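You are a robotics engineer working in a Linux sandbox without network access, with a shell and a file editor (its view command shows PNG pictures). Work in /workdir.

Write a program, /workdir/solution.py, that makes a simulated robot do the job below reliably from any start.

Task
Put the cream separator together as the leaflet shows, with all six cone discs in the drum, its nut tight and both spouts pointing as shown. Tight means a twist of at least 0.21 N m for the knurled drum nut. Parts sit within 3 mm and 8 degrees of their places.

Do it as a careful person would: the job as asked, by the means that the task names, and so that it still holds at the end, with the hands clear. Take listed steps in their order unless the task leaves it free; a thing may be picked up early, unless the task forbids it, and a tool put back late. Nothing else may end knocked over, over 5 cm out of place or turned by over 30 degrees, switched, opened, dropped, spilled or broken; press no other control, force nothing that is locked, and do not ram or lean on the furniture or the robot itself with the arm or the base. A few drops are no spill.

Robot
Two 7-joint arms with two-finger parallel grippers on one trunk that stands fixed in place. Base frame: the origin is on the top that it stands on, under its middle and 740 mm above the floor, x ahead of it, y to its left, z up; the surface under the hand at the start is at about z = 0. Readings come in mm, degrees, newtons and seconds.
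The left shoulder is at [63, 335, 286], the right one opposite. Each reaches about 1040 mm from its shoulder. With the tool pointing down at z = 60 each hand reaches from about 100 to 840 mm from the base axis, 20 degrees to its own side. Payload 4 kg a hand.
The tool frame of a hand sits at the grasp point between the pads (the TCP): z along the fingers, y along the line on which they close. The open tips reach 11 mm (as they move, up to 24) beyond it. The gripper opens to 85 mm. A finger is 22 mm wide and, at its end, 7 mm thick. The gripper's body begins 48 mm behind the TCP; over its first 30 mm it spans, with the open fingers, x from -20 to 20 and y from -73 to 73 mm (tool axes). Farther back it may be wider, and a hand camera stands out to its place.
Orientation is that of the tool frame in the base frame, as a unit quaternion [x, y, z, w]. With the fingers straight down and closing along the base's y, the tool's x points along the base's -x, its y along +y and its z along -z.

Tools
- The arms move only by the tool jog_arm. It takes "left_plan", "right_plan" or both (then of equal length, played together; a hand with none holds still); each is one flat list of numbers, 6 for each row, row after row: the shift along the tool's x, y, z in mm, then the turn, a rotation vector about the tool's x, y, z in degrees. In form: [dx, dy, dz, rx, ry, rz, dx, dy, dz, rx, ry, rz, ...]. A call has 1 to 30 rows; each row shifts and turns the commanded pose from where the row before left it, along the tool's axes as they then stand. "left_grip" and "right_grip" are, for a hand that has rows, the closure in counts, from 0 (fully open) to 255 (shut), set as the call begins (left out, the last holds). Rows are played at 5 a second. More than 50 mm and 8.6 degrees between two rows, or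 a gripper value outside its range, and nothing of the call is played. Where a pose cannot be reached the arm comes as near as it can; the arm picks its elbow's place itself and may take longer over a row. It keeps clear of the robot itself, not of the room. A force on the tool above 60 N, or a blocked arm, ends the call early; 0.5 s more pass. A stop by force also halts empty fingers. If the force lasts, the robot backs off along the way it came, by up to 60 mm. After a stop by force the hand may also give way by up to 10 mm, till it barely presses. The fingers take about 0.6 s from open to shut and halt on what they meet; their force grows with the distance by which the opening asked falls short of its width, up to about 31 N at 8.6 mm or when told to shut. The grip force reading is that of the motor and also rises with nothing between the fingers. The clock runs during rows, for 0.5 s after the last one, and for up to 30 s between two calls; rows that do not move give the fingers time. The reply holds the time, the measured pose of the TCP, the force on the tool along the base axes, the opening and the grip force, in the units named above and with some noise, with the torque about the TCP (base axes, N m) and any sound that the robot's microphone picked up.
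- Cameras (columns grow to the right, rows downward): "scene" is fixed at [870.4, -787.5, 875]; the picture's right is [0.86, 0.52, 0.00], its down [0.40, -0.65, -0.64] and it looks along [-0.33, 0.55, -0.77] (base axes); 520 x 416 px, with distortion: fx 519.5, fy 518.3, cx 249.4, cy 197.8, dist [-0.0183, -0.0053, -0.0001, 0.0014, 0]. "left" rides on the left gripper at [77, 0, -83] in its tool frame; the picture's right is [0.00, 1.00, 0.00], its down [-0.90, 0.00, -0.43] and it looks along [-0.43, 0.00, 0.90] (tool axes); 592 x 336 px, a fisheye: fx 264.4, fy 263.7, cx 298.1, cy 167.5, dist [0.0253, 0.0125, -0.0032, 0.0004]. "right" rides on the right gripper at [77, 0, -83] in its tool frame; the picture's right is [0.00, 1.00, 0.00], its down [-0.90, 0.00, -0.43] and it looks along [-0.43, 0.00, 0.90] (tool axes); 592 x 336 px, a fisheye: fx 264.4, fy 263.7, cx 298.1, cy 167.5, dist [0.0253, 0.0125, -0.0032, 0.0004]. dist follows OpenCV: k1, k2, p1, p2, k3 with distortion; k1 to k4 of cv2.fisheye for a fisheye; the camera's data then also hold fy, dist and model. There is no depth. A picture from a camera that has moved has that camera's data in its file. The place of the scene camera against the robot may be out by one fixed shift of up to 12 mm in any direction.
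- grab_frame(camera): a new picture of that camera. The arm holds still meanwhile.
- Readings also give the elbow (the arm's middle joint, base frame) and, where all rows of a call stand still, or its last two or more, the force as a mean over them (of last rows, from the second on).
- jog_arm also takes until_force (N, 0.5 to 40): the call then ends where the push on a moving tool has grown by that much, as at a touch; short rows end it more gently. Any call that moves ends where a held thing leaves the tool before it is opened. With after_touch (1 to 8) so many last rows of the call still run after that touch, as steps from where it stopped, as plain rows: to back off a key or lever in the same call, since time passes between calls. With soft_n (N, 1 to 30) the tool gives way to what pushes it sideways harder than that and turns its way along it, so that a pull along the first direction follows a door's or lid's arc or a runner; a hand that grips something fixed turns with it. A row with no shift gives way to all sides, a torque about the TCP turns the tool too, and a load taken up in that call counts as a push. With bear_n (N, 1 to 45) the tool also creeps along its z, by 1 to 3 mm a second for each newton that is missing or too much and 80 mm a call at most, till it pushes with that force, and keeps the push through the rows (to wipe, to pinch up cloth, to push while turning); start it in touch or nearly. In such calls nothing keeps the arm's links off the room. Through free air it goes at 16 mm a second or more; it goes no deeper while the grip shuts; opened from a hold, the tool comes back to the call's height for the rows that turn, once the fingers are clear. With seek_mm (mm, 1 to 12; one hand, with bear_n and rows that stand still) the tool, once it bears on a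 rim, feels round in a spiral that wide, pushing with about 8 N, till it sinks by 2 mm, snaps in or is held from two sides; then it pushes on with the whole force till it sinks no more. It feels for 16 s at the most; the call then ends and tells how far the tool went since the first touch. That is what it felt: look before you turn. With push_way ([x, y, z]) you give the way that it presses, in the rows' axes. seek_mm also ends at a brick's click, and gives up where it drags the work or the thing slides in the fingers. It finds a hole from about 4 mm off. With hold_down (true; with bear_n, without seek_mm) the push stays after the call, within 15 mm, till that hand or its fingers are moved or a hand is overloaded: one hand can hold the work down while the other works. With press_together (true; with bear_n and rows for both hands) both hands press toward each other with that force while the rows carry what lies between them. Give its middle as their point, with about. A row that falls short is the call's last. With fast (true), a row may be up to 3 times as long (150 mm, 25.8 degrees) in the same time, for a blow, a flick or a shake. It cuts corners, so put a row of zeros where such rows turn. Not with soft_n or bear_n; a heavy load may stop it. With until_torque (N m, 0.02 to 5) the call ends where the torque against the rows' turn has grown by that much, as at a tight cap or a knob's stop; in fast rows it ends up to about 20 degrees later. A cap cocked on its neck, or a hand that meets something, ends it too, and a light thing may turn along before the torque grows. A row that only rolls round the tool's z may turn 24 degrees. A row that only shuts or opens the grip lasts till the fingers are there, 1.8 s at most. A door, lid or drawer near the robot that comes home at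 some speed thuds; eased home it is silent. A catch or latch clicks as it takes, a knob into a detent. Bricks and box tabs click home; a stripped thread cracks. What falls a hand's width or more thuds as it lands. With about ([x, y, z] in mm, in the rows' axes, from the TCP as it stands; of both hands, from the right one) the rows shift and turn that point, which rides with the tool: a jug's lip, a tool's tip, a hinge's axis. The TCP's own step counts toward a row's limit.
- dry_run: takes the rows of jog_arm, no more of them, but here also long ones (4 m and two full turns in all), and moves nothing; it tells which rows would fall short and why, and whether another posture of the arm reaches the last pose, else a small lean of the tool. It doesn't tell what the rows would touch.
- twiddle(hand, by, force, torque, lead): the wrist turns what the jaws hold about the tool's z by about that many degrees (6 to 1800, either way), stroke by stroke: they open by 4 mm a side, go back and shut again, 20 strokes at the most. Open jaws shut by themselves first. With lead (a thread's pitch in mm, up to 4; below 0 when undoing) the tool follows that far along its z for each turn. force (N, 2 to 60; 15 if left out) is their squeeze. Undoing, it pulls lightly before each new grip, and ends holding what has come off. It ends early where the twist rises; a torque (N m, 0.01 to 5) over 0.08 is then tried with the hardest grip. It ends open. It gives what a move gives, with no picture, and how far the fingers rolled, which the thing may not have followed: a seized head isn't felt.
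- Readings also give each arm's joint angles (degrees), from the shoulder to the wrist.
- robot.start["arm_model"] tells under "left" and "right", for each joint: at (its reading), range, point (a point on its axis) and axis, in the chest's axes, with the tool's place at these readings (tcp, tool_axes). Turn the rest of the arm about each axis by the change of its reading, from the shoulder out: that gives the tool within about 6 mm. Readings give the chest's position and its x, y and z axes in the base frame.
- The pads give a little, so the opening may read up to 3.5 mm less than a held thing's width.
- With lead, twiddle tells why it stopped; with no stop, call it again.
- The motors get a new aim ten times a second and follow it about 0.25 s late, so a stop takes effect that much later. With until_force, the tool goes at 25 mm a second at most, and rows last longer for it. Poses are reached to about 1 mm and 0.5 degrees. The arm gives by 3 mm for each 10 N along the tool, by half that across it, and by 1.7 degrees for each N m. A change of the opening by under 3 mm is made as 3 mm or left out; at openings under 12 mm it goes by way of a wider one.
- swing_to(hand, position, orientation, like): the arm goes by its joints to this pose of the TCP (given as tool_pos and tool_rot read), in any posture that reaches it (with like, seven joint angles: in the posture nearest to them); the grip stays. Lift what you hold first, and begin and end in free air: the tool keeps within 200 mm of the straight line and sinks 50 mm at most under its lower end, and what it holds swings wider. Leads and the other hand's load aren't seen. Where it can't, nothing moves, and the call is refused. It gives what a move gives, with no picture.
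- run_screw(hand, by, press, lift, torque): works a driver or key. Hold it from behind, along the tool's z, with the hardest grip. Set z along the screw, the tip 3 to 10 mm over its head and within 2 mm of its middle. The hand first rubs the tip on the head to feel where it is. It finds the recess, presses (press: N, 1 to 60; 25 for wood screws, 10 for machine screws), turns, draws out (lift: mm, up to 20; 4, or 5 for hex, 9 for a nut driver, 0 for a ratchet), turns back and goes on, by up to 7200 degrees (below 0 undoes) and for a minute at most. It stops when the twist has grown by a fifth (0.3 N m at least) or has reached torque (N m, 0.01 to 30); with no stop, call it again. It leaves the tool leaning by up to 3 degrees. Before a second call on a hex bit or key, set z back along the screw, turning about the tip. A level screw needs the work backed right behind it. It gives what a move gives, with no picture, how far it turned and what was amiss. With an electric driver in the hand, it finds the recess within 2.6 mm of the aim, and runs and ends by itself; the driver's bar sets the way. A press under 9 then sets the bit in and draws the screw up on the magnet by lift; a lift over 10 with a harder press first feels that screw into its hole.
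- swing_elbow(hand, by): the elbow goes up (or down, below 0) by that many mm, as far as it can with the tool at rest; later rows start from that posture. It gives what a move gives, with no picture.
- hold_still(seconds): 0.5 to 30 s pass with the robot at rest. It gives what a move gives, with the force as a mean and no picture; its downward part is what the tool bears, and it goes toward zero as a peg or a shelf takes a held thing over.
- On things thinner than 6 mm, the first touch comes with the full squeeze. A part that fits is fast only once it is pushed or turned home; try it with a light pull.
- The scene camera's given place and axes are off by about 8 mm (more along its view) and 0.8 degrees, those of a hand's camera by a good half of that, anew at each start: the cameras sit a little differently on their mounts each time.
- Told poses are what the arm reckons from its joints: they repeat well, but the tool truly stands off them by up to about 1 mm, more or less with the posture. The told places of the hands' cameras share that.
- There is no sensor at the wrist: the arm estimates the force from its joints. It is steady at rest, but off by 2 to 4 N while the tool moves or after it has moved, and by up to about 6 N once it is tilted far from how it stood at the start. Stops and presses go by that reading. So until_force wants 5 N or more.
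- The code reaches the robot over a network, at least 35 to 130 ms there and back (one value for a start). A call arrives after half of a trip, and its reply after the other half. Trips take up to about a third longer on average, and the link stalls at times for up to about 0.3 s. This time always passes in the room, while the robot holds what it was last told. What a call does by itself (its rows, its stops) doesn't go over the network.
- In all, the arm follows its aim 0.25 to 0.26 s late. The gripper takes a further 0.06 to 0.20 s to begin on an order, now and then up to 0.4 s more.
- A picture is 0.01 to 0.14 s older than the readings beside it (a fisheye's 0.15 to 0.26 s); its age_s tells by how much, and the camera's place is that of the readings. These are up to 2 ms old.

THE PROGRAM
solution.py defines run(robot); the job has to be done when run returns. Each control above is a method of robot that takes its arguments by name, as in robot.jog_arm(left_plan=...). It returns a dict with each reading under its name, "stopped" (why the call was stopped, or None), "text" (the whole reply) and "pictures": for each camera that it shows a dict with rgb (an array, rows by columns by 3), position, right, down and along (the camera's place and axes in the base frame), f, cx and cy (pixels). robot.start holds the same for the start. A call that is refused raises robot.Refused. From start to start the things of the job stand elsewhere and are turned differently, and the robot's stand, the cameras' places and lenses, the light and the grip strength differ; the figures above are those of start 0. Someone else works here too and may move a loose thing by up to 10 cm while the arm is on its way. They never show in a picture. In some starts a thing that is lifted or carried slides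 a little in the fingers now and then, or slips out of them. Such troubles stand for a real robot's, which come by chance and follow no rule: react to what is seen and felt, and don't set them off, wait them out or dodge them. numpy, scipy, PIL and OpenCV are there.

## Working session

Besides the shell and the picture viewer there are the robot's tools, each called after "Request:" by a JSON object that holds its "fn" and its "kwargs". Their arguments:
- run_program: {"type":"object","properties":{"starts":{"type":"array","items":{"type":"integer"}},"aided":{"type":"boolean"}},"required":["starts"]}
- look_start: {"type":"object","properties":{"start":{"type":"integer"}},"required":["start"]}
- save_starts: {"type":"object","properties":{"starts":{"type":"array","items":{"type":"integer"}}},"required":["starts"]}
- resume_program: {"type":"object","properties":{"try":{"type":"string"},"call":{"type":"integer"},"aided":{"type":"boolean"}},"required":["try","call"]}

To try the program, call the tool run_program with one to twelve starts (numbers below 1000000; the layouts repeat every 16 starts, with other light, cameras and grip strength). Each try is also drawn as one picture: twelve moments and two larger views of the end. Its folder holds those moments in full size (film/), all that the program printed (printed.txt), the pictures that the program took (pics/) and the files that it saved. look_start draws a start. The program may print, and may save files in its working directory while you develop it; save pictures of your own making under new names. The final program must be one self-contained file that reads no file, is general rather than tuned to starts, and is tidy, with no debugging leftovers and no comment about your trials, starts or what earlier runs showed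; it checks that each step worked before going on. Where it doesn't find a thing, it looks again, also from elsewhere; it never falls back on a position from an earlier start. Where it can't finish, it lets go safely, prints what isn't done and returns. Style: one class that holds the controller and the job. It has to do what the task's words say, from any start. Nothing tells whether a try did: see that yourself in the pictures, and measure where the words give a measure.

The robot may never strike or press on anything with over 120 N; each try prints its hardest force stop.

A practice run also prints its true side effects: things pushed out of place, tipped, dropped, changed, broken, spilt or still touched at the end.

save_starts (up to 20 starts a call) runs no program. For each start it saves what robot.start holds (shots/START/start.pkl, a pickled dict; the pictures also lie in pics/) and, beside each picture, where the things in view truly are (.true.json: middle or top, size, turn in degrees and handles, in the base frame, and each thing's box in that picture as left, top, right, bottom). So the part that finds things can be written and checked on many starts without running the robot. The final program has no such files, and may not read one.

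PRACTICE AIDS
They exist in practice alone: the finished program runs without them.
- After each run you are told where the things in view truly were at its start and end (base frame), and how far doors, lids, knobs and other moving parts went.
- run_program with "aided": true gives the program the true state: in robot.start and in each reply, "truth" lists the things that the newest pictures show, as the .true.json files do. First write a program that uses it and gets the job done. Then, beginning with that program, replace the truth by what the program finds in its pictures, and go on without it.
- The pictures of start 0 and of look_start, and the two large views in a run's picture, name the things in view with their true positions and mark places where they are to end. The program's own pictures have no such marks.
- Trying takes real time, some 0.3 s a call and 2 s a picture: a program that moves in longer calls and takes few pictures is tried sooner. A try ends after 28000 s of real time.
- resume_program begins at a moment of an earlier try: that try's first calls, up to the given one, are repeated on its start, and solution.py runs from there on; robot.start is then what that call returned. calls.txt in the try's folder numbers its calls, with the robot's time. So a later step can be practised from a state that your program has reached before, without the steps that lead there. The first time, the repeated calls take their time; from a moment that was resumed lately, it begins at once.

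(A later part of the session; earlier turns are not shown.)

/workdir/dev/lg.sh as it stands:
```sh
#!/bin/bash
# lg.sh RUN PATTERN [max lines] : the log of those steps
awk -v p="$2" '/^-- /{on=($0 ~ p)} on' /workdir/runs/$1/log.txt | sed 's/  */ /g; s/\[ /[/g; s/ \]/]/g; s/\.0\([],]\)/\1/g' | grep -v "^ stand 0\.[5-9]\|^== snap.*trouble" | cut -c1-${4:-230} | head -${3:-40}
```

Request:
{"fn": "run_program", "kwargs": {"starts": [48,49,50,51,52,53,54,56,58,60,62,63], "aided": true}}

```text
start 48: the program ran to its end; ended at 797 s after 429 calls; force stops 0; side effects: none; picture: runs/037_start48/film.png
truly, at the start (base frame, mm): separator stand middle [526.0, -179.0, 62.0], turned 91.0 degrees; crank middle [452.0, 44.0, 21.0], turned 87.0 degrees; drum bottom middle [411.0, -549.0, 42.0], turned 146.0 degrees; sealing ring middle [500.0, -405.0, 24.0], turned 91.0 degrees; cone disc middle [661.0, -488.0, 29.0], turned 91.0 degrees; cone disc middle [660.0, -403.0, 29.0], turned 91.0 degrees; cone disc middle [659.0, -318.0, 29.0], turned 91.0 degrees; cone disc middle [581.0, -489.0, 29.0], turned 91.0 degrees; cone disc middle [580.0, -404.0, 29.0], turned 91.0 degrees; cone disc middle [579.0, -319.0, 29.0], turned 91.0 degrees; drum hood middle [676.0, -172.0, 25.0], turned 36.0 degrees; skim milk spout middle [662.0, 62.0, 44.0], turned 37.0 degrees; cream spout middle [558.0, 73.0, 31.0], turned 137.0 degrees; float chamber middle [665.0, 268.0, 31.0], turned 156.0 degrees; float middle [494.0, -491.0, 24.0], turned 74.0 degrees; milk tank middle [460.0, 302.0, 51.0], turned -130.0 degrees
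truly, at the end (base frame, mm): separator stand middle [526.0, -179.0, 62.0], turned 91.0 degrees; crank middle [525.0, -106.0, 47.0], turned 91.0 degrees; skim milk spout middle [545.0, -202.0, 134.0], turned 91.0 degrees; cream spout middle [545.0, -176.0, 183.0], turned 92.0 degrees; float chamber middle [527.0, -190.0, 219.0], turned 155.0 degrees; milk tank middle [527.0, -190.0, 277.0], turned 122.0 degrees; tap rod middle [532.0, -189.0, 292.0], turned 98.0 degrees; left separator board middle [540.0, -405.0, 22.0], turned 91.0 degrees; separator leaflet middle [244.0, -415.0, 133.0], turned 93.0 degrees; right separator board middle [558.0, 130.0, 5.0], turned 87.0 degrees
16 fitted; finished ; t 797.3 ['drum nut did not come up.', 'fingers did not close on the skim milk spout.', 'skim milk spout needs another grip.', 'right arm was stopped on its way.', 'tap is nowhere to be seen.']

start 49: the program ran to its end; ended at 894 s after 418 calls; force stops 0; side effects: none; picture: runs/037_start49/film.png
truly, at the start (base frame, mm): separator stand middle [550.0, -74.0, 62.0], turned 89.0 degrees; crank middle [422.0, 150.0, 21.0], turned 90.0 degrees; drum bottom middle [558.0, -480.0, 42.0], turned -127.0 degrees; sealing ring middle [523.0, -315.0, 24.0], turned 90.0 degrees; cone disc middle [683.0, -401.0, 29.0], turned 90.0 degrees; cone disc middle [683.0, -316.0, 29.0], turned 90.0 degrees; cone disc middle [684.0, -231.0, 29.0], turned 90.0 degrees; cone disc middle [603.0, -400.0, 29.0], turned 90.0 degrees; cone disc middle [603.0, -315.0, 29.0], turned 90.0 degrees; cone disc middle [604.0, -230.0, 29.0], turned 90.0 degrees; drum hood middle [696.0, -22.0, 25.0], turned 45.0 degrees; skim milk spout middle [631.0, 178.0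, 44.0], turned 40.0 degrees; cream spout middle [526.0, 184.0, 31.0], turned 140.0 degrees; float chamber middle [601.0, 351.0, 31.0], turned -105.0 degrees; float middle [415.0, -364.0, 24.0], turned -144.0 degrees; milk tank middle [367.0, 368.0, 50.0], turned 2.0 degrees
truly, at the end (base frame, mm): separator stand middle [551.0, -74.0, 62.0], turned 89.0 degrees; crank middle [551.0, -1.0, 47.0], turned 89.0 degrees; skim milk spout middle [570.0, -98.0, 134.0], turned 90.0 degrees; cream spout middle [570.0, -70.0, 183.0], turned 90.0 degrees; float chamber middle [550.0, -84.0, 219.0], turned -161.0 degrees; milk tank middle [551.0, -83.0, 277.0], turned -24.0 degrees; tap rod middle [551.0, -83.0, 293.0], turned 102.0 degrees; separator leaflet middle [238.0, -359.0, 133.0], turned 91.0 degrees; left separator board middle [563.0, -315.0, 22.0], turned 90.0 degrees; right separator board middle [524.0, 241.0, 5.0], turned 90.0 degrees
17 fitted; finished ; t 893.7 ['drum bottom is no longer where it was.', 'drum nut does not come tight.', 'drum nut does not come tight.']

start 50: the program ran to its end; ended at 698 s after 391 calls; force stops 0; side effects: none; picture: runs/037_start50/film.png
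truly, at the start (base frame, mm): separator stand middle [520.0, -175.0, 62.0], turned 90.0 degrees; crank middle [421.0, 56.0, 21.0], turned 80.0 degrees; drum bottom middle [496.0, -570.0, 44.0], turned -130.0 degrees; sealing ring middle [505.0, -420.0, 24.0], turned 90.0 degrees; cone disc middle [665.0, -505.0, 29.0], turned 90.0 degrees; cone disc middle [665.0, -420.0, 29.0], turned 90.0 degrees; cone disc middle [665.0, -335.0, 29.0], turned 90.0 degrees; cone disc middle [585.0, -505.0, 29.0], turned 90.0 degrees; cone disc middle [585.0, -420.0, 29.0], turned 90.0 degrees; cone disc middle [585.0, -335.0, 29.0], turned 90.0 degrees; drum hood middle [422.0, -446.0, 35.0], turned 23.0 degrees; skim milk spout middle [632.0, 48.0, 44.0], turned 30.0 degrees; cream spout middle [529.0, 72.0, 31.0], turned 130.0 degrees; float chamber middle [700.0, 283.0, 27.0], turned 91.0 degrees; float middle [588.0, -604.0, 14.0], turned 74.0 degrees; milk tank middle [483.0, 271.0, 53.0], turned 172.0 degrees
truly, at the end (base frame, mm): separator stand middle [520.0, -175.0, 62.0], turned 90.0 degrees; crank middle [521.0, -102.0, 47.0], turned 90.0 degrees; skim milk spout middle [539.0, -199.0, 134.0], turned 90.0 degrees; cream spout middle [538.0, -173.0, 183.0], turned 89.0 degrees; float chamber middle [518.0, -187.0, 219.0], turned 84.0 degrees; float middle [519.0, -186.0, 224.0], turned 122.0 degrees; milk tank middle [518.0, -186.0, 277.0], turned 95.0 degrees; tap rod middle [518.0, -187.0, 293.0], turned 108.0 degrees; separator leaflet middle [271.0, -413.0, 133.0], turned 89.0 degrees; left separator board middle [545.0, -420.0, 22.0], turned 90.0 degrees; right separator board middle [537.0, 128.0, 5.0], turned 80.0 degrees
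17 fitted; finished ; t 697.5 ['float chamber is no longer where it was.']

start 51: the program ran to its end; ended at 700 s after 387 calls; force stops 0; side effects: none; picture: runs/037_start51/film.png
truly, at the start (base frame, mm): separator stand middle [510.0, -180.0, 62.0], turned 89.0 degrees; crank middle [442.0, 52.0, 21.0], turned 101.0 degrees; drum bottom middle [668.0, -244.0, 42.0], turned -31.0 degrees; sealing ring middle [520.0, -403.0, 24.0], turned 88.0 degrees; cone disc middle [677.0, -494.0, 29.0], turned 88.0 degrees; cone disc middle [680.0, -409.0, 29.0], turned 88.0 degrees; cone disc middle [683.0, -324.0, 29.0], turned 88.0 degrees; cone disc middle [597.0, -491.0, 29.0], turned 88.0 degrees; cone disc middle [600.0, -406.0, 29.0], turned 88.0 degrees; cone disc middle [603.0, -321.0, 29.0], turned 88.0 degrees; drum hood middle [523.0, -318.0, 35.0], turned 88.0 degrees; skim milk spout middle [643.0, 117.0, 44.0], turned 51.0 degrees; cream spout middle [538.0, 104.0, 31.0], turned 151.0 degrees; float chamber middle [607.0, 360.0, 27.0], turned 111.0 degrees; float middle [523.0, -599.0, 14.0], turned 124.0 degrees; milk tank middle [430.0, 218.0, 53.0], turned 101.0 degrees
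truly, at the end (base frame, mm): separator stand middle [511.0, -180.0, 62.0], turned 88.0 degrees; crank middle [513.0, -108.0, 47.0], turned 88.0 degrees; skim milk spout middle [529.0, -206.0, 134.0], turned 88.0 degrees; cream spout middle [529.0, -180.0, 183.0], turned 88.0 degrees; float chamber middle [509.0, -193.0, 219.0], turned 30.0 degrees; float middle [510.0, -193.0, 224.0], turned 171.0 degrees; milk tank middle [509.0, -193.0, 277.0], turned 61.0 degrees; tap rod middle [510.0, -193.0, 293.0], turned -148.0 degrees; left separator board middle [560.0, -404.0, 22.0], turned 88.0 degrees; separator leaflet middle [241.0, -424.0, 133.0], turned 91.0 degrees; right separator board middle [526.0, 160.0, 5.0], turned 101.0 degrees
17 fitted; finished ; t 699.9 ['skim milk spout needs another grip.', 'milk tank does not go home.']

start 52: the program ran to its end; ended at 679 s after 364 calls; force stops 0; side effects: none; picture: runs/037_start52/film.png
truly, at the start (base frame, mm): separator stand middle [520.0, -75.0, 62.0], turned 90.0 degrees; crank middle [422.0, 150.0, 21.0], turned 88.0 degrees; drum bottom middle [471.0, -412.0, 52.0], turned 47.0 degrees; sealing ring middle [515.0, -321.0, 24.0], turned 90.0 degrees; cone disc middle [676.0, -405.0, 29.0], turned 90.0 degrees; cone disc middle [675.0, -320.0, 29.0], turned 90.0 degrees; cone disc middle [675.0, -235.0, 29.0], turned 90.0 degrees; cone disc middle [596.0, -406.0, 29.0], turned 90.0 degrees; cone disc middle [595.0, -321.0, 29.0], turned 90.0 degrees; cone disc middle [595.0, -236.0, 29.0], turned 90.0 degrees; drum hood middle [673.0, -74.0, 25.0], turned 31.0 degrees; skim milk spout middle [632.0, 171.0, 44.0], turned 38.0 degrees; cream spout middle [527.0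, 180.0, 31.0], turned 138.0 degrees; float chamber middle [652.0, 369.0, 31.0], turned -144.0 degrees; float middle [410.0, -288.0, 24.0], turned 84.0 degrees; milk tank middle [446.0, 315.0, 53.0], turned 88.0 degrees
truly, at the end (base frame, mm): separator stand middle [520.0, -75.0, 62.0], turned 90.0 degrees; crank middle [521.0, -2.0, 47.0], turned 90.0 degrees; skim milk spout middle [540.0, -99.0, 134.0], turned 90.0 degrees; cream spout middle [540.0, -72.0, 183.0], turned 90.0 degrees; float chamber middle [520.0, -86.0, 219.0], turned 174.0 degrees; milk tank middle [521.0, -86.0, 277.0], turned 30.0 degrees; tap rod middle [520.0, -86.0, 293.0], turned 104.0 degrees; separator leaflet middle [248.0, -360.0, 133.0], turned 87.0 degrees; left separator board middle [555.0, -321.0, 22.0], turned 90.0 degrees; right separator board middle [527.0, 237.0, 5.0], turned 88.0 degrees
17 fitted; finished ; t 678.9 []

start 53: the program ran to its end; ended at 659 s after 340 calls; force stops 0; side effects: none; picture: runs/037_start53/film.png
truly, at the start (base frame, mm): separator stand middle [509.0, -79.0, 62.0], turned 93.0 degrees; crank middle [431.0, 138.0, 21.0], turned 92.0 degrees; drum bottom middle [401.0, -429.0, 52.0], turned 8.0 degrees; sealing ring middle [505.0, -320.0, 24.0], turned 90.0 degrees; cone disc middle [665.0, -405.0, 29.0], turned 90.0 degrees; cone disc middle [665.0, -320.0, 29.0], turned 90.0 degrees; cone disc middle [665.0, -235.0, 29.0], turned 90.0 degrees; cone disc middle [585.0, -405.0, 29.0], turned 90.0 degrees; cone disc middle [585.0, -320.0, 29.0], turned 90.0 degrees; cone disc middle [585.0, -235.0, 29.0], turned 90.0 degrees; drum hood middle [691.0, -108.0, 25.0], turned 127.0 degrees; skim milk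 spout middle [638.0, 174.0, 44.0], turned 42.0 degrees; cream spout middle [533.0, 175.0, 31.0], turned 142.0 degrees; float chamber middle [632.0, 433.0, 26.0], turned 9.0 degrees; float middle [498.0, -436.0, 24.0], turned 54.0 degrees; milk tank middle [491.0, 398.0, 51.0], turned 5.0 degrees
truly, at the end (base frame, mm): separator stand middle [509.0, -79.0, 62.0], turned 93.0 degrees; crank middle [506.0, -6.0, 47.0], turned 93.0 degrees; skim milk spout middle [529.0, -102.0, 134.0], turned 94.0 degrees; cream spout middle [528.0, -76.0, 183.0], turned 93.0 degrees; float chamber middle [510.0, -92.0, 219.0], turned -48.0 degrees; milk tank middle [511.0, -93.0, 277.0], turned -71.0 degrees; tap rod middle [511.0, -92.0, 293.0], turned 103.0 degrees; separator leaflet middle [240.0, -353.0, 133.0], turned 89.0 degrees; left separator board middle [545.0, -320.0, 22.0], turned 90.0 degrees; right separator board middle [529.0, 232.0, 5.0], turned 92.0 degrees
17 fitted; finished ; t 658.7 []

start 54: the program ran to its end; ended at 679 s after 372 calls; force stops 0; side effects: none; picture: runs/037_start54/film.png
truly, at the start (base frame, mm): separator stand middle [523.0, -171.0, 62.0], turned 81.0 degrees; crank middle [425.0, 33.0, 21.0], turned 92.0 degrees; drum bottom middle [484.0, -522.0, 52.0], turned -19.0 degrees; sealing ring middle [508.0, -421.0, 24.0], turned 91.0 degrees; cone disc middle [670.0, -502.0, 29.0], turned 91.0 degrees; cone disc middle [668.0, -417.0, 29.0], turned 91.0 degrees; cone disc middle [666.0, -332.0, 29.0], turned 91.0 degrees; cone disc middle [590.0, -504.0, 29.0], turned 91.0 degrees; cone disc middle [588.0, -419.0, 29.0], turned 91.0 degrees; cone disc middle [586.0, -334.0, 29.0], turned 91.0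 degrees; drum hood middle [561.0, -638.0, 25.0], turned 35.0 degrees; skim milk spout middle [632.0, 70.0, 44.0], turned 42.0 degrees; cream spout middle [527.0, 71.0, 31.0], turned 142.0 degrees; float chamber middle [647.0, 316.0, 27.0], turned 11.0 degrees; float middle [388.0, -141.0, 14.0], turned 142.0 degrees; milk tank middle [396.0, 271.0, 53.0], turned -57.0 degrees
truly, at the end (base frame, mm): separator stand middle [523.0, -171.0, 62.0], turned 81.0 degrees; crank middle [535.0, -99.0, 47.0], turned 81.0 degrees; skim milk spout middle [539.0, -198.0, 134.0], turned 81.0 degrees; cream spout middle [543.0, -171.0, 183.0], turned 81.0 degrees; float chamber middle [522.0, -182.0, 219.0], turned -21.0 degrees; milk tank middle [521.0, -182.0, 277.0], turned -110.0 degrees; tap rod middle [521.0, -184.0, 293.0], turned 108.0 degrees; left separator board middle [547.0, -420.0, 22.0], turned 91.0 degrees; separator leaflet middle [242.0, -409.0, 133.0], turned 83.0 degrees; right separator board middle [523.0, 128.0, 5.0], turned 92.0 degrees
17 fitted; finished ; t 679.3 ['skim milk spout needs another grip.']

start 56: the program ran to its end; ended at 728 s after 394 calls; force stops 0; side effects: none; picture: runs/037_start56/film.png
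truly, at the start (base frame, mm): separator stand middle [537.0, -175.0, 62.0], turned 83.0 degrees; crank middle [435.0, 71.0, 21.0], turned 86.0 degrees; drum bottom middle [422.0, -587.0, 42.0], turned 158.0 degrees; sealing ring middle [508.0, -410.0, 24.0], turned 88.0 degrees; cone disc middle [666.0, -499.0, 29.0], turned 88.0 degrees; cone disc middle [668.0, -414.0, 29.0], turned 88.0 degrees; cone disc middle [671.0, -329.0, 29.0], turned 88.0 degrees; cone disc middle [586.0, -497.0, 29.0], turned 88.0 degrees; cone disc middle [588.0, -412.0, 29.0], turned 88.0 degrees; cone disc middle [591.0, -327.0, 29.0], turned 88.0 degrees; drum hood middle [679.0, -77.0, 25.0], turned 128.0 degrees; skim milk spout middle [645.0, 82.0, 44.0], turned 36.0 degrees; cream spout middle [541.0, 97.0, 31.0], turned 136.0 degrees; float chamber middle [713.0, 323.0, 26.0], turned -91.0 degrees; float middle [505.0, -600.0, 14.0], turned -81.0 degrees; milk tank middle [503.0, 311.0, 53.0], turned -126.0 degrees
truly, at the end (base frame, mm): separator stand middle [537.0, -175.0, 62.0], turned 83.0 degrees; crank middle [546.0, -103.0, 47.0], turned 83.0 degrees; skim milk spout middle [553.0, -200.0, 134.0], turned 82.0 degrees; cream spout middle [556.0, -173.0, 183.0], turned 83.0 degrees; float chamber middle [536.0, -184.0, 219.0], turned -90.0 degrees; milk tank middle [536.0, -185.0, 277.0], turned -98.0 degrees; tap rod middle [535.0, -186.0, 293.0], turned 108.0 degrees; separator leaflet middle [250.0, -431.0, 133.0], turned 92.0 degrees; left separator board middle [548.0, -411.0, 22.0], turned 88.0 degrees; right separator board middle [543.0, 153.0, 5.0], turned 86.0 degrees
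17 fitted; finished ; t 727.5 ['fingers did not close on the skim milk spout.', 'fingers did not close on the skim milk spout.', 'skim milk spout needs another grip.', 'cream spout is no longer where it was.']

start 58: the program ran to its end; ended at 973 s after 406 calls; force stops 0; side effects: none; picture: runs/037_start58/film.png
truly, at the start (base frame, mm): separator stand middle [520.0, -75.0, 62.0], turned 90.0 degrees; crank middle [429.0, 167.0, 21.0], turned 84.0 degrees; drum bottom middle [512.0, -469.0, 42.0], turned 102.0 degrees; sealing ring middle [502.0, -313.0, 24.0], turned 89.0 degrees; cone disc middle [661.0, -400.0, 29.0], turned 89.0 degrees; cone disc middle [662.0, -315.0, 29.0], turned 89.0 degrees; cone disc middle [664.0, -230.0, 29.0], turned 89.0 degrees; cone disc middle [581.0, -399.0, 29.0], turned 89.0 degrees; cone disc middle [582.0, -314.0, 29.0], turned 89.0 degrees; cone disc middle [584.0, -229.0, 29.0], turned 89.0 degrees; drum hood middle [676.0, -90.0, 25.0], turned 121.0 degrees; skim milk spout middle [640.0, 173.0, 44.0], turned 34.0 degrees; cream spout middle [536.0, 190.0, 31.0], turned 134.0 degrees; float chamber middle [621.0, 381.0, 31.0], turned 175.0 degrees; float middle [597.0, -486.0, 14.0], turned 27.0 degrees; milk tank middle [468.0, 393.0, 53.0], turned -117.0 degrees
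truly, at the end (base frame, mm): separator stand middle [520.0, -75.0, 62.0], turned 90.0 degrees; crank middle [521.0, -2.0, 47.0], turned 90.0 degrees; skim milk spout middle [538.0, -100.0, 134.0], turned 90.0 degrees; cream spout middle [538.0, -72.0, 183.0], turned 90.0 degrees; float chamber middle [518.0, -86.0, 219.0], turned 132.0 degrees; milk tank middle [519.0, -85.0, 277.0], turned -142.0 degrees; tap rod middle [519.0, -88.0, 293.0], turned 104.0 degrees; separator leaflet middle [245.0, -381.0, 133.0], turned 89.0 degrees; left separator board middle [542.0, -313.0, 22.0], turned 89.0 degrees; right separator board middle [540.0, 247.0, 5.0], turned 84.0 degrees
17 fitted; finished ; t 973.0 ['drum nut does not come tight.', 'drum nut does not come tight.', 'drum nut does not come tight.', 'drum nut does not come tight.']

start 60: the program ran to its end; ended at 664 s after 361 calls; force stops 0; side effects: none; picture: runs/037_start60/film.png
truly, at the start (base frame, mm): separator stand middle [529.0, 26.0, 62.0], turned 86.0 degrees; crank middle [430.0, 251.0, 21.0], turned 90.0 degrees; drum bottom middle [574.0, -398.0, 42.0], turned -52.0 degrees; sealing ring middle [505.0, -220.0, 24.0], turned 90.0 degrees; cone disc middle [665.0, -305.0, 29.0], turned 90.0 degrees; cone disc middle [665.0, -220.0, 29.0], turned 90.0 degrees; cone disc middle [665.0, -135.0, 29.0], turned 90.0 degrees; cone disc middle [585.0, -305.0, 29.0], turned 90.0 degrees; cone disc middle [585.0, -220.0, 29.0], turned 90.0 degrees; cone disc middle [585.0, -135.0, 29.0], turned 90.0 degrees; drum hood middle [364.0, 94.0, 25.0], turned 24.0 degrees; skim milk spout middle [639.0, 279.0, 44.0], turned 40.0 degrees; cream spout middle [534.0, 285.0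, 31.0], turned 140.0 degrees; float chamber middle [680.0, 491.0, 28.0], turned -143.0 degrees; float middle [455.0, -382.0, 14.0], turned 14.0 degrees; milk tank middle [477.0, 480.0, 53.0], turned 8.0 degrees
truly, at the end (base frame, mm): separator stand middle [529.0, 26.0, 62.0], turned 86.0 degrees; crank middle [534.0, 98.0, 47.0], turned 86.0 degrees; skim milk spout middle [547.0, 0.0, 134.0], turned 86.0 degrees; cream spout middle [548.0, 27.0, 183.0], turned 86.0 degrees; float chamber middle [528.0, 14.0, 219.0], turned 134.0 degrees; milk tank middle [529.0, 14.0, 277.0], turned -61.0 degrees; tap rod middle [529.0, 14.0, 293.0], turned 100.0 degrees; right separator board middle [532.0, 342.0, 5.0], turned 90.0 degrees; separator leaflet middle [245.0, -240.0, 133.0], turned 98.0 degrees; left separator board middle [545.0, -220.0, 22.0], turned 90.0 degrees
17 fitted; finished ; t 663.6 ['left arm was stopped on its way.']

start 62: the program ran to its end; ended at 1738 s after 644 calls; force stops 0; side effects: none; picture: runs/037_start62/film.png
truly, at the start (base frame, mm): separator stand middle [518.0, -127.0, 62.0], turned 96.0 degrees; crank middle [435.0, 108.0, 21.0], turned 83.0 degrees; drum bottom middle [626.0, -534.0, 42.0], turned -5.0 degrees; sealing ring middle [502.0, -350.0, 24.0], turned 89.0 degrees; cone disc middle [661.0, -436.0, 29.0], turned 89.0 degrees; cone disc middle [662.0, -351.0, 29.0], turned 89.0 degrees; cone disc middle [663.0, -266.0, 29.0], turned 89.0 degrees; cone disc middle [581.0, -436.0, 29.0], turned 89.0 degrees; cone disc middle [582.0, -351.0, 29.0], turned 89.0 degrees; cone disc middle [583.0, -266.0, 29.0], turned 89.0 degrees; drum hood middle [655.0, -55.0, 25.0], turned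 144.0 degrees; skim milk spout middle [646.0, 112.0, 44.0], turned 33.0 degrees; cream spout middle [543.0, 130.0, 31.0], turned 133.0 degrees; float chamber middle [627.0, 319.0, 31.0], turned -99.0 degrees; float middle [437.0, -549.0, 14.0], turned -179.0 degrees; milk tank middle [446.0, 362.0, 51.0], turned -58.0 degrees
truly, at the end (base frame, mm): separator stand middle [518.0, -126.0, 62.0], turned 96.0 degrees; crank middle [511.0, -54.0, 47.0], turned 96.0 degrees; drum bottom middle [519.0, -138.0, 154.0], turned 89.0 degrees; drum hood middle [520.0, -138.0, 156.0], turned 127.0 degrees; skim milk spout middle [540.0, -146.0, 134.0], turned 105.0 degrees; cream spout middle [543.0, 130.0, 31.0], turned 133.0 degrees; float chamber middle [627.0, 319.0, 31.0], turned -99.0 degrees; float middle [437.0, -549.0, 14.0], turned -179.0 degrees; milk tank middle [446.0, 362.0, 51.0], turned -58.0 degrees; tap rod middle [423.0, -264.0, 57.0], turned 89.0 degrees; knurled drum nut middle [519.0, -138.0, 187.0], turned 29.0 degrees; left separator board middle [542.0, -350.0, 22.0], turned 89.0 degrees; separator leaflet middle [244.0, -384.0, 133.0], turned 88.0 degrees; right separator board middle [547.0, 187.0, 5.0], turned 83.0 degrees
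11 fitted; finished ; t 1738.1 ['drum nut does not come tight.', 'drum nut does not come tight.', 'drum nut does not come tight.', 'drum nut does not come tight.', 'skim milk spout needs another grip.', 'skim milk spout is no longer where it was.', 'skim milk spout left the fingers.', 'skim milk spout is no longer where it was.', 'skim milk spout is no longer where it was.', 'skim milk spout is no longer where it was.', 'skim milk spout is no longer where it was.', 'skim milk spout is no longer where it was.', 'skim milk spout is no longer where it was.', ' step failed too often.']

start 63: the program ran to its end; ended at 451 s after 241 calls; force stops 0; side effects: none; picture: runs/037_start63/film.png
truly, at the start (base frame, mm): separator stand middle [530.0, -77.0, 62.0], turned 91.0 degrees; crank middle [442.0, 132.0, 21.0], turned 91.0 degrees; drum bottom middle [680.0, -448.0, 42.0], turned -178.0 degrees; sealing ring middle [509.0, -300.0, 24.0], turned 93.0 degrees; cone disc middle [673.0, -377.0, 29.0], turned 93.0 degrees; cone disc middle [669.0, -292.0, 29.0], turned 93.0 degrees; cone disc middle [665.0, -207.0, 29.0], turned 93.0 degrees; cone disc middle [593.0, -381.0, 29.0], turned 93.0 degrees; cone disc middle [589.0, -296.0, 29.0], turned 93.0 degrees; cone disc middle [585.0, -211.0, 29.0], turned 93.0 degrees; drum hood middle [505.0, -215.0, 35.0], turned 93.0 degrees; skim milk spout middle [650.0, 165.0, 44.0], turned 41.0 degrees; cream spout middle [545.0, 168.0, 31.0], turned 141.0 degrees; float chamber middle [650.0, 352.0, 31.0], turned 23.0 degrees; float middle [357.0, 18.0, 14.0], turned -101.0 degrees; milk tank middle [487.0, 412.0, 48.0], turned -103.0 degrees
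truly, at the end (base frame, mm): separator stand middle [530.0, -77.0, 62.0], turned 91.0 degrees; crank middle [529.0, -4.0, 47.0], turned 91.0 degrees; drum bottom middle [530.0, -88.0, 154.0], turned -175.0 degrees; sealing ring middle [515.0, -294.0, 23.0], turned 85.0 degrees; cone disc middle [680.0, -379.0, 29.0], turned 94.0 degrees; cone disc middle [674.0, -294.0, 29.0], turned 94.0 degrees; cone disc middle [669.0, -209.0, 29.0], turned 93.0 degrees; cone disc middle [600.0, -384.0, 29.0], turned 94.0 degrees; cone disc middle [594.0, -299.0, 29.0], turned 93.0 degrees; cone disc middle [589.0, -214.0, 29.0], turned 93.0 degrees; drum hood middle [510.0, -219.0, 35.0], turned 93.0 degrees; skim milk spout middle [650.0, 165.0, 44.0], turned 41.0 degrees; cream spout middle [545.0, 168.0, 31.0], turned 141.0 degrees; float chamber middle [650.0, 352.0, 31.0], turned 23.0 degrees; float middle [357.0, 18.0, 14.0], turned -101.0 degrees; milk tank middle [487.0, 412.0, 48.0], turned -103.0 degrees
2 fitted; finished ; t 451.2 ['sealing ring slid in the fingers.', 'and can take the sealing ring as it lies.', 'and can take the sealing ring as it lies.', 'and can take the sealing ring as it lies.', 'and can take the sealing ring as it lies.', 'and can take the sealing ring as it lies.', 'and can take the sealing ring as it lies.', 'and can take the sealing ring as it lies.', 'and can take the sealing ring as it lies.', 'and can take the sealing ring as it lies.', 'and can take the sealing ring as it lies.', 'and can take the sealing ring as it lies.', 'and can take the sealing ring as it lies.', 'and can take the sealing ring as it lies.', ' step failed too often.']
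```

```bash
cd /workdir/dev; for r in 49 58 62; do echo "#### $r"; ./lg.sh 037_start$r nut 60 170 | grep -v "plan\|fit drum\|moved\|picked\|^ \[\]\|^-- "; done
```

```text
#### 49
 push short 0.6 off [0.1 -0.5 0.6] F [2.3, 0.6, -0.1] n 221
 held 0.57 d [-0.4 -0.2 0.1] [-0. -0.8 -0.] open 26.8 p0226_r_drum_nut [] [549.3 -85.3 209.9]
 ![228] stopped in row 5 (right hand): touch
 push short 9.7 off [0.4 0.3 9.7] F [1.5, 0.4, -0.7] n 228
 check 0.77 [-0.2 0.1 7.9] z[-0. 0.3] yaw -0.0 misfit 7.9 p0232_r_drum_nut []
 ![278] fingers rolled: 166.0 | strokes: 3 | stopped: the twist at the wrist rose to the torque asked for
 ![280] fingers rolled: 56.0 | strokes: 2 | stopped: the twist at the wrist rose to the torque asked for
 ![282] fingers rolled: 56.0 | strokes: 2 | stopped: the twist at the wrist rose to the torque asked for
 ![284] fingers rolled: 56.0 | strokes: 2 | stopped: the twist at the wrist rose to the torque asked for
Trying again: the drum nut does not come tight.
 trouble r pos [550.7, -85.1, 208.7] open 42.4 0.0 q [11, 40, -29, 71, 19, 73, -30] elb -13 n 284
 check 0.73 [0.8 1.8 2.5] z[-0.2 -0.2] yaw -0.0 misfit 3.2 p0286_r_drum_nut []
 ![291] stopped in row 5 (right hand): the torque grew by the amount asked; the commanded pose is now the measured one
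 ![295] fingers rolled: 56.0 | strokes: 2 | stopped: the twist at the wrist rose to the torque asked for
 ![298] fingers rolled: 56.0 | strokes: 2 | stopped: the twist at the wrist rose to the torque asked for
 ![300] fingers rolled: 56.0 | strokes: 2 | stopped: the twist at the wrist rose to the torque asked for
 ![302] fingers rolled: 56.0 | strokes: 2 | stopped: the twist at the wrist rose to the torque asked for
Trying again: the drum nut does not come tight.
 trouble r pos [551.3, -85.1, 208.5] open 42.4 0.0 q [17, 38, -17, 72, 10, 71, -25] elb -5 n 302
 check 0.71 [1.8 0.2 0.7] z[-7.6 3.7] yaw 0.3 misfit 5.3 p0304_r_drum_nut []
 ![312] fingers rolled: 56.0 | strokes: 2 | stopped: the twist at the wrist rose to the torque asked for
 ![314] fingers rolled: 56.0 | strokes: 2 | stopped: the twist at the wrist rose to the torque asked for
 ![317] fingers rolled: 11.0 | strokes: 2 | stopped: the twist at the wrist rose to the torque asked for
 check 0.78 [0.1 0.1 -0.3] z[0.3 -0.1] yaw 0.0 misfit 0.3 p0319_r_drum_nut []
== snap 319 t=754.0 cpu=76 drum nut
#### 58
 push short 0.2 off [0.7 -0.5 0.2] F [1.8, 0.8, -0.1] n 201
 held 0.57 d [-0.1 -0.2 0.2] [0.1 -0.5 -0.] open 26.8 p0206_r_drum_nut [] [519.7 -85.1 206.3]
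 ![209] stopped in row 5 (right hand): touch
 push short 10.9 off [0.5 -0.1 10.9] F [2, 0.3, -0.4] n 209
 check 0.83 [-0.1 -0.1 8.] z[0. 0.2] yaw -0.0 misfit 8.0 p0213_r_drum_nut []
 ![248] fingers rolled: 360.0 | strokes: 3
 ![251] fingers rolled: 251.0 | strokes: 5 | stopped: the twist at the wrist rose to the torque asked for
 ![254] fingers rolled: 46.0 | strokes: 2 | stopped: the twist at the wrist rose to the torque asked for
 ![256] fingers rolled: 46.0 | strokes: 2 | stopped: the twist at the wrist rose to the torque asked for
Trying again: the drum nut does not come tight.
 trouble r pos [519.2, -85.6, 207.8] open 42.4 0.1 q [27, 33, 0, 79, 0, 67, -14] elb 0 n 256
 check 0.77 [0.8 2.1 3.2] z[-1.8 -1.8] yaw -0.0 misfit 3.8 p0258_r_drum_nut []
 ![262] stopped in row 11 (right hand): the torque grew by the amount asked; the commanded pose is now the measured one
 ![266] fingers rolled: 56.0 | strokes: 2 | stopped: the twist at the wrist rose to the torque asked for
 ![268] fingers rolled: 55.0 | strokes: 2 | stopped: the twist at the wrist rose to the torque asked for
 ![270] fingers rolled: 56.0 | strokes: 2 | stopped: the twist at the wrist rose to the torque asked for
 ![272] fingers rolled: 55.0 | strokes: 2 | stopped: the twist at the wrist rose to the torque asked for
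Trying again: the drum nut does not come tight.
 trouble r pos [519.2, -85.6, 207.6] open 42.4 0.0 q [27, 33, -1, 79, 0, 67, -16] elb 0 n 272
 check 0.75 [1.1 0.8 2.6] z[-3.9 3.4] yaw 0.1 misfit 3.2 p0274_r_drum_nut []
 ![278] stopped in row 1 (right hand): the torque grew by the amount asked; the commanded pose is now the measured one
 ![281] fingers rolled: 56.0 | strokes: 2 | stopped: the twist at the wrist rose to the torque asked for
 ![283] fingers rolled: 55.0 | strokes: 2 | stopped: the twist at the wrist rose to the torque asked for
 ![285] fingers rolled: 56.0 | strokes: 2 | stopped: the twist at the wrist rose to the torque asked for
 ![287] fingers rolled: 56.0 | strokes: 2 | stopped: the twist at the wrist rose to the torque asked for
Trying again: the drum nut does not come tight.
 trouble r pos [518.9, -85.3, 206.7] open 42.4 0.1 q [27, 33, 0, 79, 0, 67, -17] elb 0 n 287
 check 0.79 [0.8 1.2 0.6] z[-3.6 -1.4] yaw -0.1 misfit 2.4 p0289_r_drum_nut []
 ![293] fingers rolled: 55.0 | strokes: 2 | stopped: the twist at the wrist rose to the torque asked for
 ![295] fingers rolled: 56.0 | strokes: 2 | stopped: the twist at the wrist rose to the torque asked for
 ![297] fingers rolled: 56.0 | strokes: 2 | stopped: the twist at the wrist rose to the torque asked for
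 ![300] fingers rolled: 56.0 | strokes: 2 | stopped: the twist at the wrist rose to the torque asked for
Trying again: the drum nut does not come tight.
 trouble r pos [519.2, -85.2, 207.9] open 42.4 0.1 q [27, 33, 0, 79, 0, 67, -17] elb 0 n 300
 check 0.67 [1.9 2.3 2.8] z[-6. -3.3] yaw -0.2 misfit 4.3 p0302_r_drum_nut []
 ![306] stopped in row 7 (right hand): the torque grew by the amount asked; the commanded pose is now the measured one
 ![309] fingers rolled: 56.0 | strokes: 2 | stopped: the twist at the wrist rose to the torque asked for
 ![311] fingers rolled: 56.0 | strokes: 2 | stopped: the twist at the wrist rose to the torque asked for
 ![314] fingers rolled: 28.0 | strokes: 2 | stopped: the twist at the wrist rose to the torque asked for
 check 0.81 [-0.2 -0.3 -0.3] z[0.2 -0.4] yaw -0.0 misfit 0.5 p0316_r_drum_nut []
== snap 316 t=838.9 cpu=61 drum nut
#### 62
 push short 0.4 off [-0.8 -0.2 0.4] F [-1.1, 0.1, 0.2] n 212
 held 0.59 d [-0.6 0.5 0.1] [-0. -0.4 -0.] open 27.6 p0218_r_drum_nut [] [519.6 -137.4 210.]
 ![220] stopped in row 5 (right hand): touch
 push short 8.1 off [0.5 0.1 8.1] F [-1.9, 2.4, -2.6] n 220
 check 0.78 [-0.2 0.3 7.6] z[0.2 0.4] yaw 0.0 misfit 7.6 p0224_r_drum_nut []
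 ![264] fingers rolled: 360.0 | strokes: 3
 ![267] fingers rolled: 279.0 | strokes: 4 | stopped: the twist at the wrist rose to the torque asked for
 ![269] fingers rolled: 52.0 | strokes: 2 | stopped: the twist at the wrist rose to the torque asked for
 ![271] fingers rolled: 53.0 | strokes: 2 | stopped: the twist at the wrist rose to the torque asked for
Trying again: the drum nut does not come tight.
 trouble r pos [519, -137.8, 208.4] open 42.3 0.0 q [14, 31, -14, 83, 8, 65, 37] elb -3 n 271
 check 0.68 [1.1 2.1 2.] z[-1.9 -3.1] yaw -0.1 misfit 2.8 p0273_r_drum_nut []
 ![285] fingers rolled: 304.0 | strokes: 4 | stopped: the twist at the wrist rose to the torque asked for
 ![287] fingers rolled: 305.0 | strokes: 4 | stopped: the twist at the wrist rose to the torque asked for
 ![289] fingers rolled: 347.0 | strokes: 6 | stopped: the twist at the wrist rose to the torque asked for
 ![291] fingers rolled: 53.0 | strokes: 2 | stopped: the twist at the wrist rose to the torque asked for
Trying again: the drum nut does not come tight.
 trouble r pos [519.9, -137.7, 209.1] open 41.6 0.0 q [17, 30, -8, 84, 4, 65, 35] elb -1 n 291
 check 0.72 [1.3 0.8 1.5] z[-3.4 2.3] yaw 0.1 misfit 2.6 p0293_r_drum_nut []
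 ![308] fingers rolled: 52.0 | strokes: 2 | stopped: the twist at the wrist rose to the torque asked for
 ![311] fingers rolled: 61.0 | strokes: 2 | stopped: the twist at the wrist rose to the torque asked for
 ![314] fingers rolled: 62.0 | strokes: 2 | stopped: the twist at the wrist rose to the torque asked for
 ![316] fingers rolled: 62.0 | strokes: 2 | stopped: the twist at the wrist rose to the torque asked for
Trying again: the drum nut does not come tight.
 trouble r pos [520.1, -137, 208.4] open 41.6 0.2 q [-4, 39, -47, 82, 29, 71, 13] elb -32 n 316
 unfold r pos [470.4, -450.5, 300.3] open 41.6 0.0 q [-42, 21, -37, 86, 12, 76, 4] elb -9 n 317
 unfolded r pos [470.1, -450, 299.9] open 41.6 0.0 q [-1, 17, 20, 87, -5, 76, 22] elb -2 n 318
 check 0.73 [1. 0.8 1.7] z[-2. 2.2] yaw 0.0 misfit 2.1 p0320_r_drum_nut []
 ![335] fingers rolled: 62.0 | strokes: 2 | stopped: the twist at the wrist rose to the torque asked for
 ![338] fingers rolled: 62.0 | strokes: 2 | stopped: the twist at the wrist rose to the torque asked for
 ![340] fingers rolled: 62.0 | strokes: 2 | stopped: the twist at the wrist rose to the torque asked for
 ![342] fingers rolled: 62.0 | strokes: 2 | stopped: the twist at the wrist rose to the torque asked for
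Trying again: the drum nut does not come tight.
 trouble r pos [520.5, -137, 207.7] open 40.2 0.0 q [-4, 39, -48, 82, 29, 71, 13] elb -34 n 342
 unfold r pos [469.1, -449.9, 300.2] open 40.2 0.1 q [-42, 20, -36, 86, 12, 76, 4] elb -9 n 343
 unfolded r pos [470.1, -449.8, 299.9] open 40.2 0.0 q [-1, 17, 20, 87, -5, 76, 22] elb -2 n 344
 check 0.74 [1.2 0.9 1.7] z[-3.5 2.4] yaw 0.1 misfit 2.6 p0346_r_drum_nut []
 ![360] fingers rolled: 296.0 | strokes: 4 | stopped: the twist at the wrist rose to the torque asked for
 ![363] fingers rolled: 296.0 | strokes: 4 | stopped: the twist at the wrist rose to the torque asked for
 ![365] fingers rolled: 30.0 | strokes: 2 | stopped: the twist at the wrist rose to the torque asked for
 check 0.80 [0.1 0.2 -0.1] z[0.2 -0.1] yaw 0.0 misfit 0.2 p0367_r_drum_nut []
== snap 367 t=1123.2 cpu=61 drum nut
```

```bash
cd /workdir/dev; ./lg.sh 037_start48 'tap' 22 420;  echo; ./lg.sh 037_start63 'ring' 24 260
```

```text
-- 16 tap
 plan right merit 49.5 wide 40 grip 21.6 [418.2 -320.3 111.3] z[-0. 0.] yaw 0.6
 fit tap 0.74 [418.8 -320.5 10.] z[0. -0.] yaw 0.6
 moved 0.6 loc p0381_r_tap []
 push short 0.3 off [0.2 -0.1 0.3] F [0.5, 1.2, -0.4] n 383
 picked r pos [418.6, -320.6, 143.4] open 22.0 35.6 q [12, 19, 14, 117, -7, 43, 7] elb -2 n 385
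 ![386] stopped in row 15 (right hand): the held thing left the tool; the commanded pose is now the measured one
Trying again: the right arm was stopped on its way.
 trouble r pos [527.1, -189.4, 380.2] open 0.0 29.1 q [22, 24, 11, 62, -4, 93, 4] elb -1 n 386
 []
-- 16 tap
 fit tap 0.31 [703.4 -449.8 10.] z[-0. -0.] yaw -0.0
 fit tap 0.26 [728.6 212. 2.3] z[-0.7 -31.3] yaw -90.5
 fit tap 0.20 [745.3 -418.7 -0.] z[-0. 0.] yaw -90.0
 fit tap 0.22 [497.3 -25.9 3.3] z[-32.3 -1.9] yaw -178.8
 fit tap 0.24 [421.2 -322.5 3.4] z[23.1 22.5] yaw 44.7
 fit tap 0.09 [433.4 189.8 3.5] z[23.2 22.4] yaw 44.6
 fit tap 0.18 [583.5 -309.9 2.6] z[0.1 31.7] yaw 89.9
 fit tap 0.23 [658. -216.3 2.5] z[0.2 -31.6] yaw -89.9
 fit tap 0.14 [700.8 -495. 1.5] z[1.6 30.4] yaw 88.9
 fit tap 0.21 [372. -774.1 3.5] z[-0.4 32.3] yaw 90.3
 fit tap 0.23 [375. -629.2 -0.] z[-0. 0.] yaw -0.0

-- 2 sealing ring
 plan right merit 52.4 wide 74 grip 56 [508.4 -299.4 33.5] z[-0. 0.] yaw 47.5
 fit sealing ring 0.85 [509. -299.8 21.7] z[0. -0.] yaw 2.5
 moved 0.7 loc p0066_r_sealing_ring ['T[509, -300, 24] y93.0 t0 z[22, 26]']
 push short -0.8 off [0.1 -0.1 -0.8] F [0.7, -0.5, -0.3] n 68
 ring 56.0 68.0 p0083_r_sealing_ring ['T[515, -294, 23] y85.0 t22 z[10, 36]']
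Trying again: the sealing ring slid in the fingers.
 trouble r pos [513, -303.4, 74.7] open 68.0 0.0 q [2, 36, 0, 103, 0, 39, 43] elb -1 n 86
 ['T[515, -294, 23] y85.0 t22 z[10, 36]']
-- 2 sealing ring
 plan right merit 52.3 wide 74 grip 56 [509. -299.8 33.6] z[-0. 0.] yaw -42.5
 fit sealing ring 0.64 [515.3 -294.8 9.7] z[-0. 0.] yaw 2.5
 moved 14.5 loc p0088_r_sealing_ring ['T[515, -294, 23] y85.0 t22 z[10, 36]']
 NO PLAN
 fit sealing ring 0.86 [514.8 -295.5 9.8] z[-0. -0.] yaw 2.5
 NO PLAN
 fit sealing ring 0.85 [514.5 -295.3 10.] z[-0. -0.] yaw 0.0
Trying again: no hand can take the sealing ring as it lies.
 trouble r pos [515, -295.9, 150] open 85.2 0.0 q [5, 29, 2, 97, -1, 52, 47] elb -1 n 96
 ['T[515, -294, 23] y85.0 t22 z[10, 36]']
-- 2 sealing ring
 NO PLAN
 fit sealing ring 0.85 [514.8 -295.5 10.1] z[-0. -0.] yaw 0.0
 NO PLAN
```

```bash
cd /workdir/dev; sed -n 64,88p ../runs/037_start63/calls.txt | cut -c1-120 | tr '\n' ';'; echo; grep -h "^  ring" ../runs/03[357]_start*/log.txt | cut -c1-110;  python3 pv.py 037_start63 66 83 88 raw; ls ../runs/037_start63 | grep ring | head -8
```

```text
64 146.4 s grab_frame;65 149.6 s jog_arm;66 149.7 s grab_frame;67 150.6 s jog_arm;68 152.7 s jog_arm;69 153.7 s jog_arm;70 154.7 s jog_arm;71 155.8 s jog_arm;72 156.6 s jog_arm;73 157.4 s jog_arm;74 158.5 s jog_arm;75 159.5 s jog_arm;76 160.4 s jog_arm;77 161.2 s jog_arm;78 162.7 s jog_arm;79 163.7 s jog_arm;80 164.5 s jog_arm;81 165.4 s jog_arm;82 166.2 s jog_arm;83 166.3 s grab_frame;84 167.6 s jog_arm;85 168.7 s jog_arm;86 169.5 s jog_arm;87 172.6 s jog_arm;88 172.8 s grab_frame;
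  ring 56.0 56.0 p0087_r_sealing_ring ['T[500.0, -405.0, 40.0] y91.0 t0 z[38.0, 42.0]']
  ring 55.9 55.9 p0104_r_sealing_ring ['T[523.0, -315.0, 40.0] y89.0 t0 z[38.0, 42.0]']
  ring 56.2 56.2 p0089_r_sealing_ring ['T[508.0, -421.0, 40.0] y92.0 t0 z[38.0, 41.0]']
  ring 56.1 56.1 p0100_r_sealing_ring ['T[508.0, -410.0, 40.0] y88.0 t0 z[38.0, 41.0]']
  ring 56.0 56.0 p0116_r_sealing_ring ['T[505.0, -220.0, 40.0] y90.0 t0 z[38.0, 42.0]']
  ring 56.0 56.0 p0087_r_sealing_ring ['T[506.0, -420.0, 40.0] y91.0 t0 z[38.0, 42.0]']
  ring 55.9 55.9 p0090_r_sealing_ring ['T[521.0, -403.0, 40.0] y88.0 t0 z[39.0, 42.0]']
  ring 56.1 56.1 p0075_r_sealing_ring ['T[516.0, -321.0, 40.0] y90.0 t0 z[39.0, 42.0]']
  ring 56.0 56.0 p0098_r_sealing_ring ['T[505.0, -320.0, 41.0] y90.0 t0 z[39.0, 42.0]']
  ring 56.1 56.1 p0097_r_sealing_ring ['T[507.0, -421.0, 37.0] y92.0 t3 z[33.0, 41.0]']
  ring 56.0 56.0 p0127_r_sealing_ring ['T[507.0, -311.0, 40.0] y87.0 t0 z[38.0, 41.0]']
  ring 56.0 56.0 p0100_r_sealing_ring ['T[503.0, -420.0, 40.0] y87.0 t0 z[38.0, 41.0]']
  ring 55.9 55.9 p0087_r_sealing_ring ['T[503.0, -313.0, 40.0] y89.0 t0 z[38.0, 42.0]']
  ring 56.0 56.0 p0079_r_sealing_ring ['T[505.0, -320.0, 40.0] y90.0 t0 z[38.0, 42.0]']
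  ring 55.9 55.9 p0088_r_sealing_ring ['T[503.0, -447.0, 41.0] y96.0 t0 z[39.0, 42.0]']
  ring 56.1 56.1 p0122_r_sealing_ring ['T[503.0, -350.0, 40.0] y89.0 t0 z[38.0, 41.0]']
  ring 56.0 56.0 p0090_r_sealing_ring ['T[509.0, -299.0, 41.0] y93.0 t0 z[39.0, 43.0]']
  ring 56.0 56.0 p0085_r_sealing_ring ['T[500.0, -405.0, 40.0] y91.0 t0 z[38.0, 42.0]']
  ring 56.0 56.0 p0104_r_sealing_ring ['T[523.0, -315.0, 37.0] y90.0 t1 z[35.0, 39.0]']
  ring 55.4 56.2 p0104_r_sealing_ring ['T[505.0, -420.0, 37.0] y90.0 t1 z[35.0, 39.0]']
  ring 56.0 56.0 p0080_r_sealing_ring ['T[520.0, -403.0, 40.0] y88.0 t0 z[38.0, 42.0]']
  ring 55.9 55.9 p0088_r_sealing_ring ['T[515.0, -321.0, 41.0] y90.0 t0 z[39.0, 43.0]']
  ring 56.1 56.1 p0082_r_sealing_ring ['T[505.0, -320.0, 40.0] y90.0 t0 z[38.0, 41.0]']
  ring 56.0 56.0 p0083_r_sealing_ring ['T[508.0, -421.0, 40.0] y91.0 t1 z[37.0, 42.0]']
  ring 56.1 56.1 p0089_r_sealing_ring ['T[508.0, -410.0, 41.0] y89.0 t0 z[39.0, 43.0]']
  ring 56.0 56.0 p0088_r_sealing_ring ['T[502.0, -312.0, 38.0] y90.0 t0 z[36.0, 40.0]']
  ring 55.9 55.9 p0074_r_sealing_ring ['T[505.0, -220.0, 40.0] y90.0 t0 z[39.0, 42.0]']
  ring 56.0 56.0 p0102_r_sealing_ring ['T[502.0, -350.0, 40.0] y89.0 t0 z[38.0, 42.0]']
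  ring 56.0 68.0 p0083_r_sealing_ring ['T[515.0, -294.0, 23.0] y85.0 t22 z[10.0, 36.0]']
p0066_r_sealing_ring.pkl
p0083_r_sealing_ring.pkl
p0088_r_sealing_ring.pkl
p0090_r_sealing_ring.pkl
p0092_r_sealing_ring.pkl
p0094_r_sealing_ring.pkl
p0096_r_sealing_ring.pkl
p0098_r_sealing_ring.pkl
```

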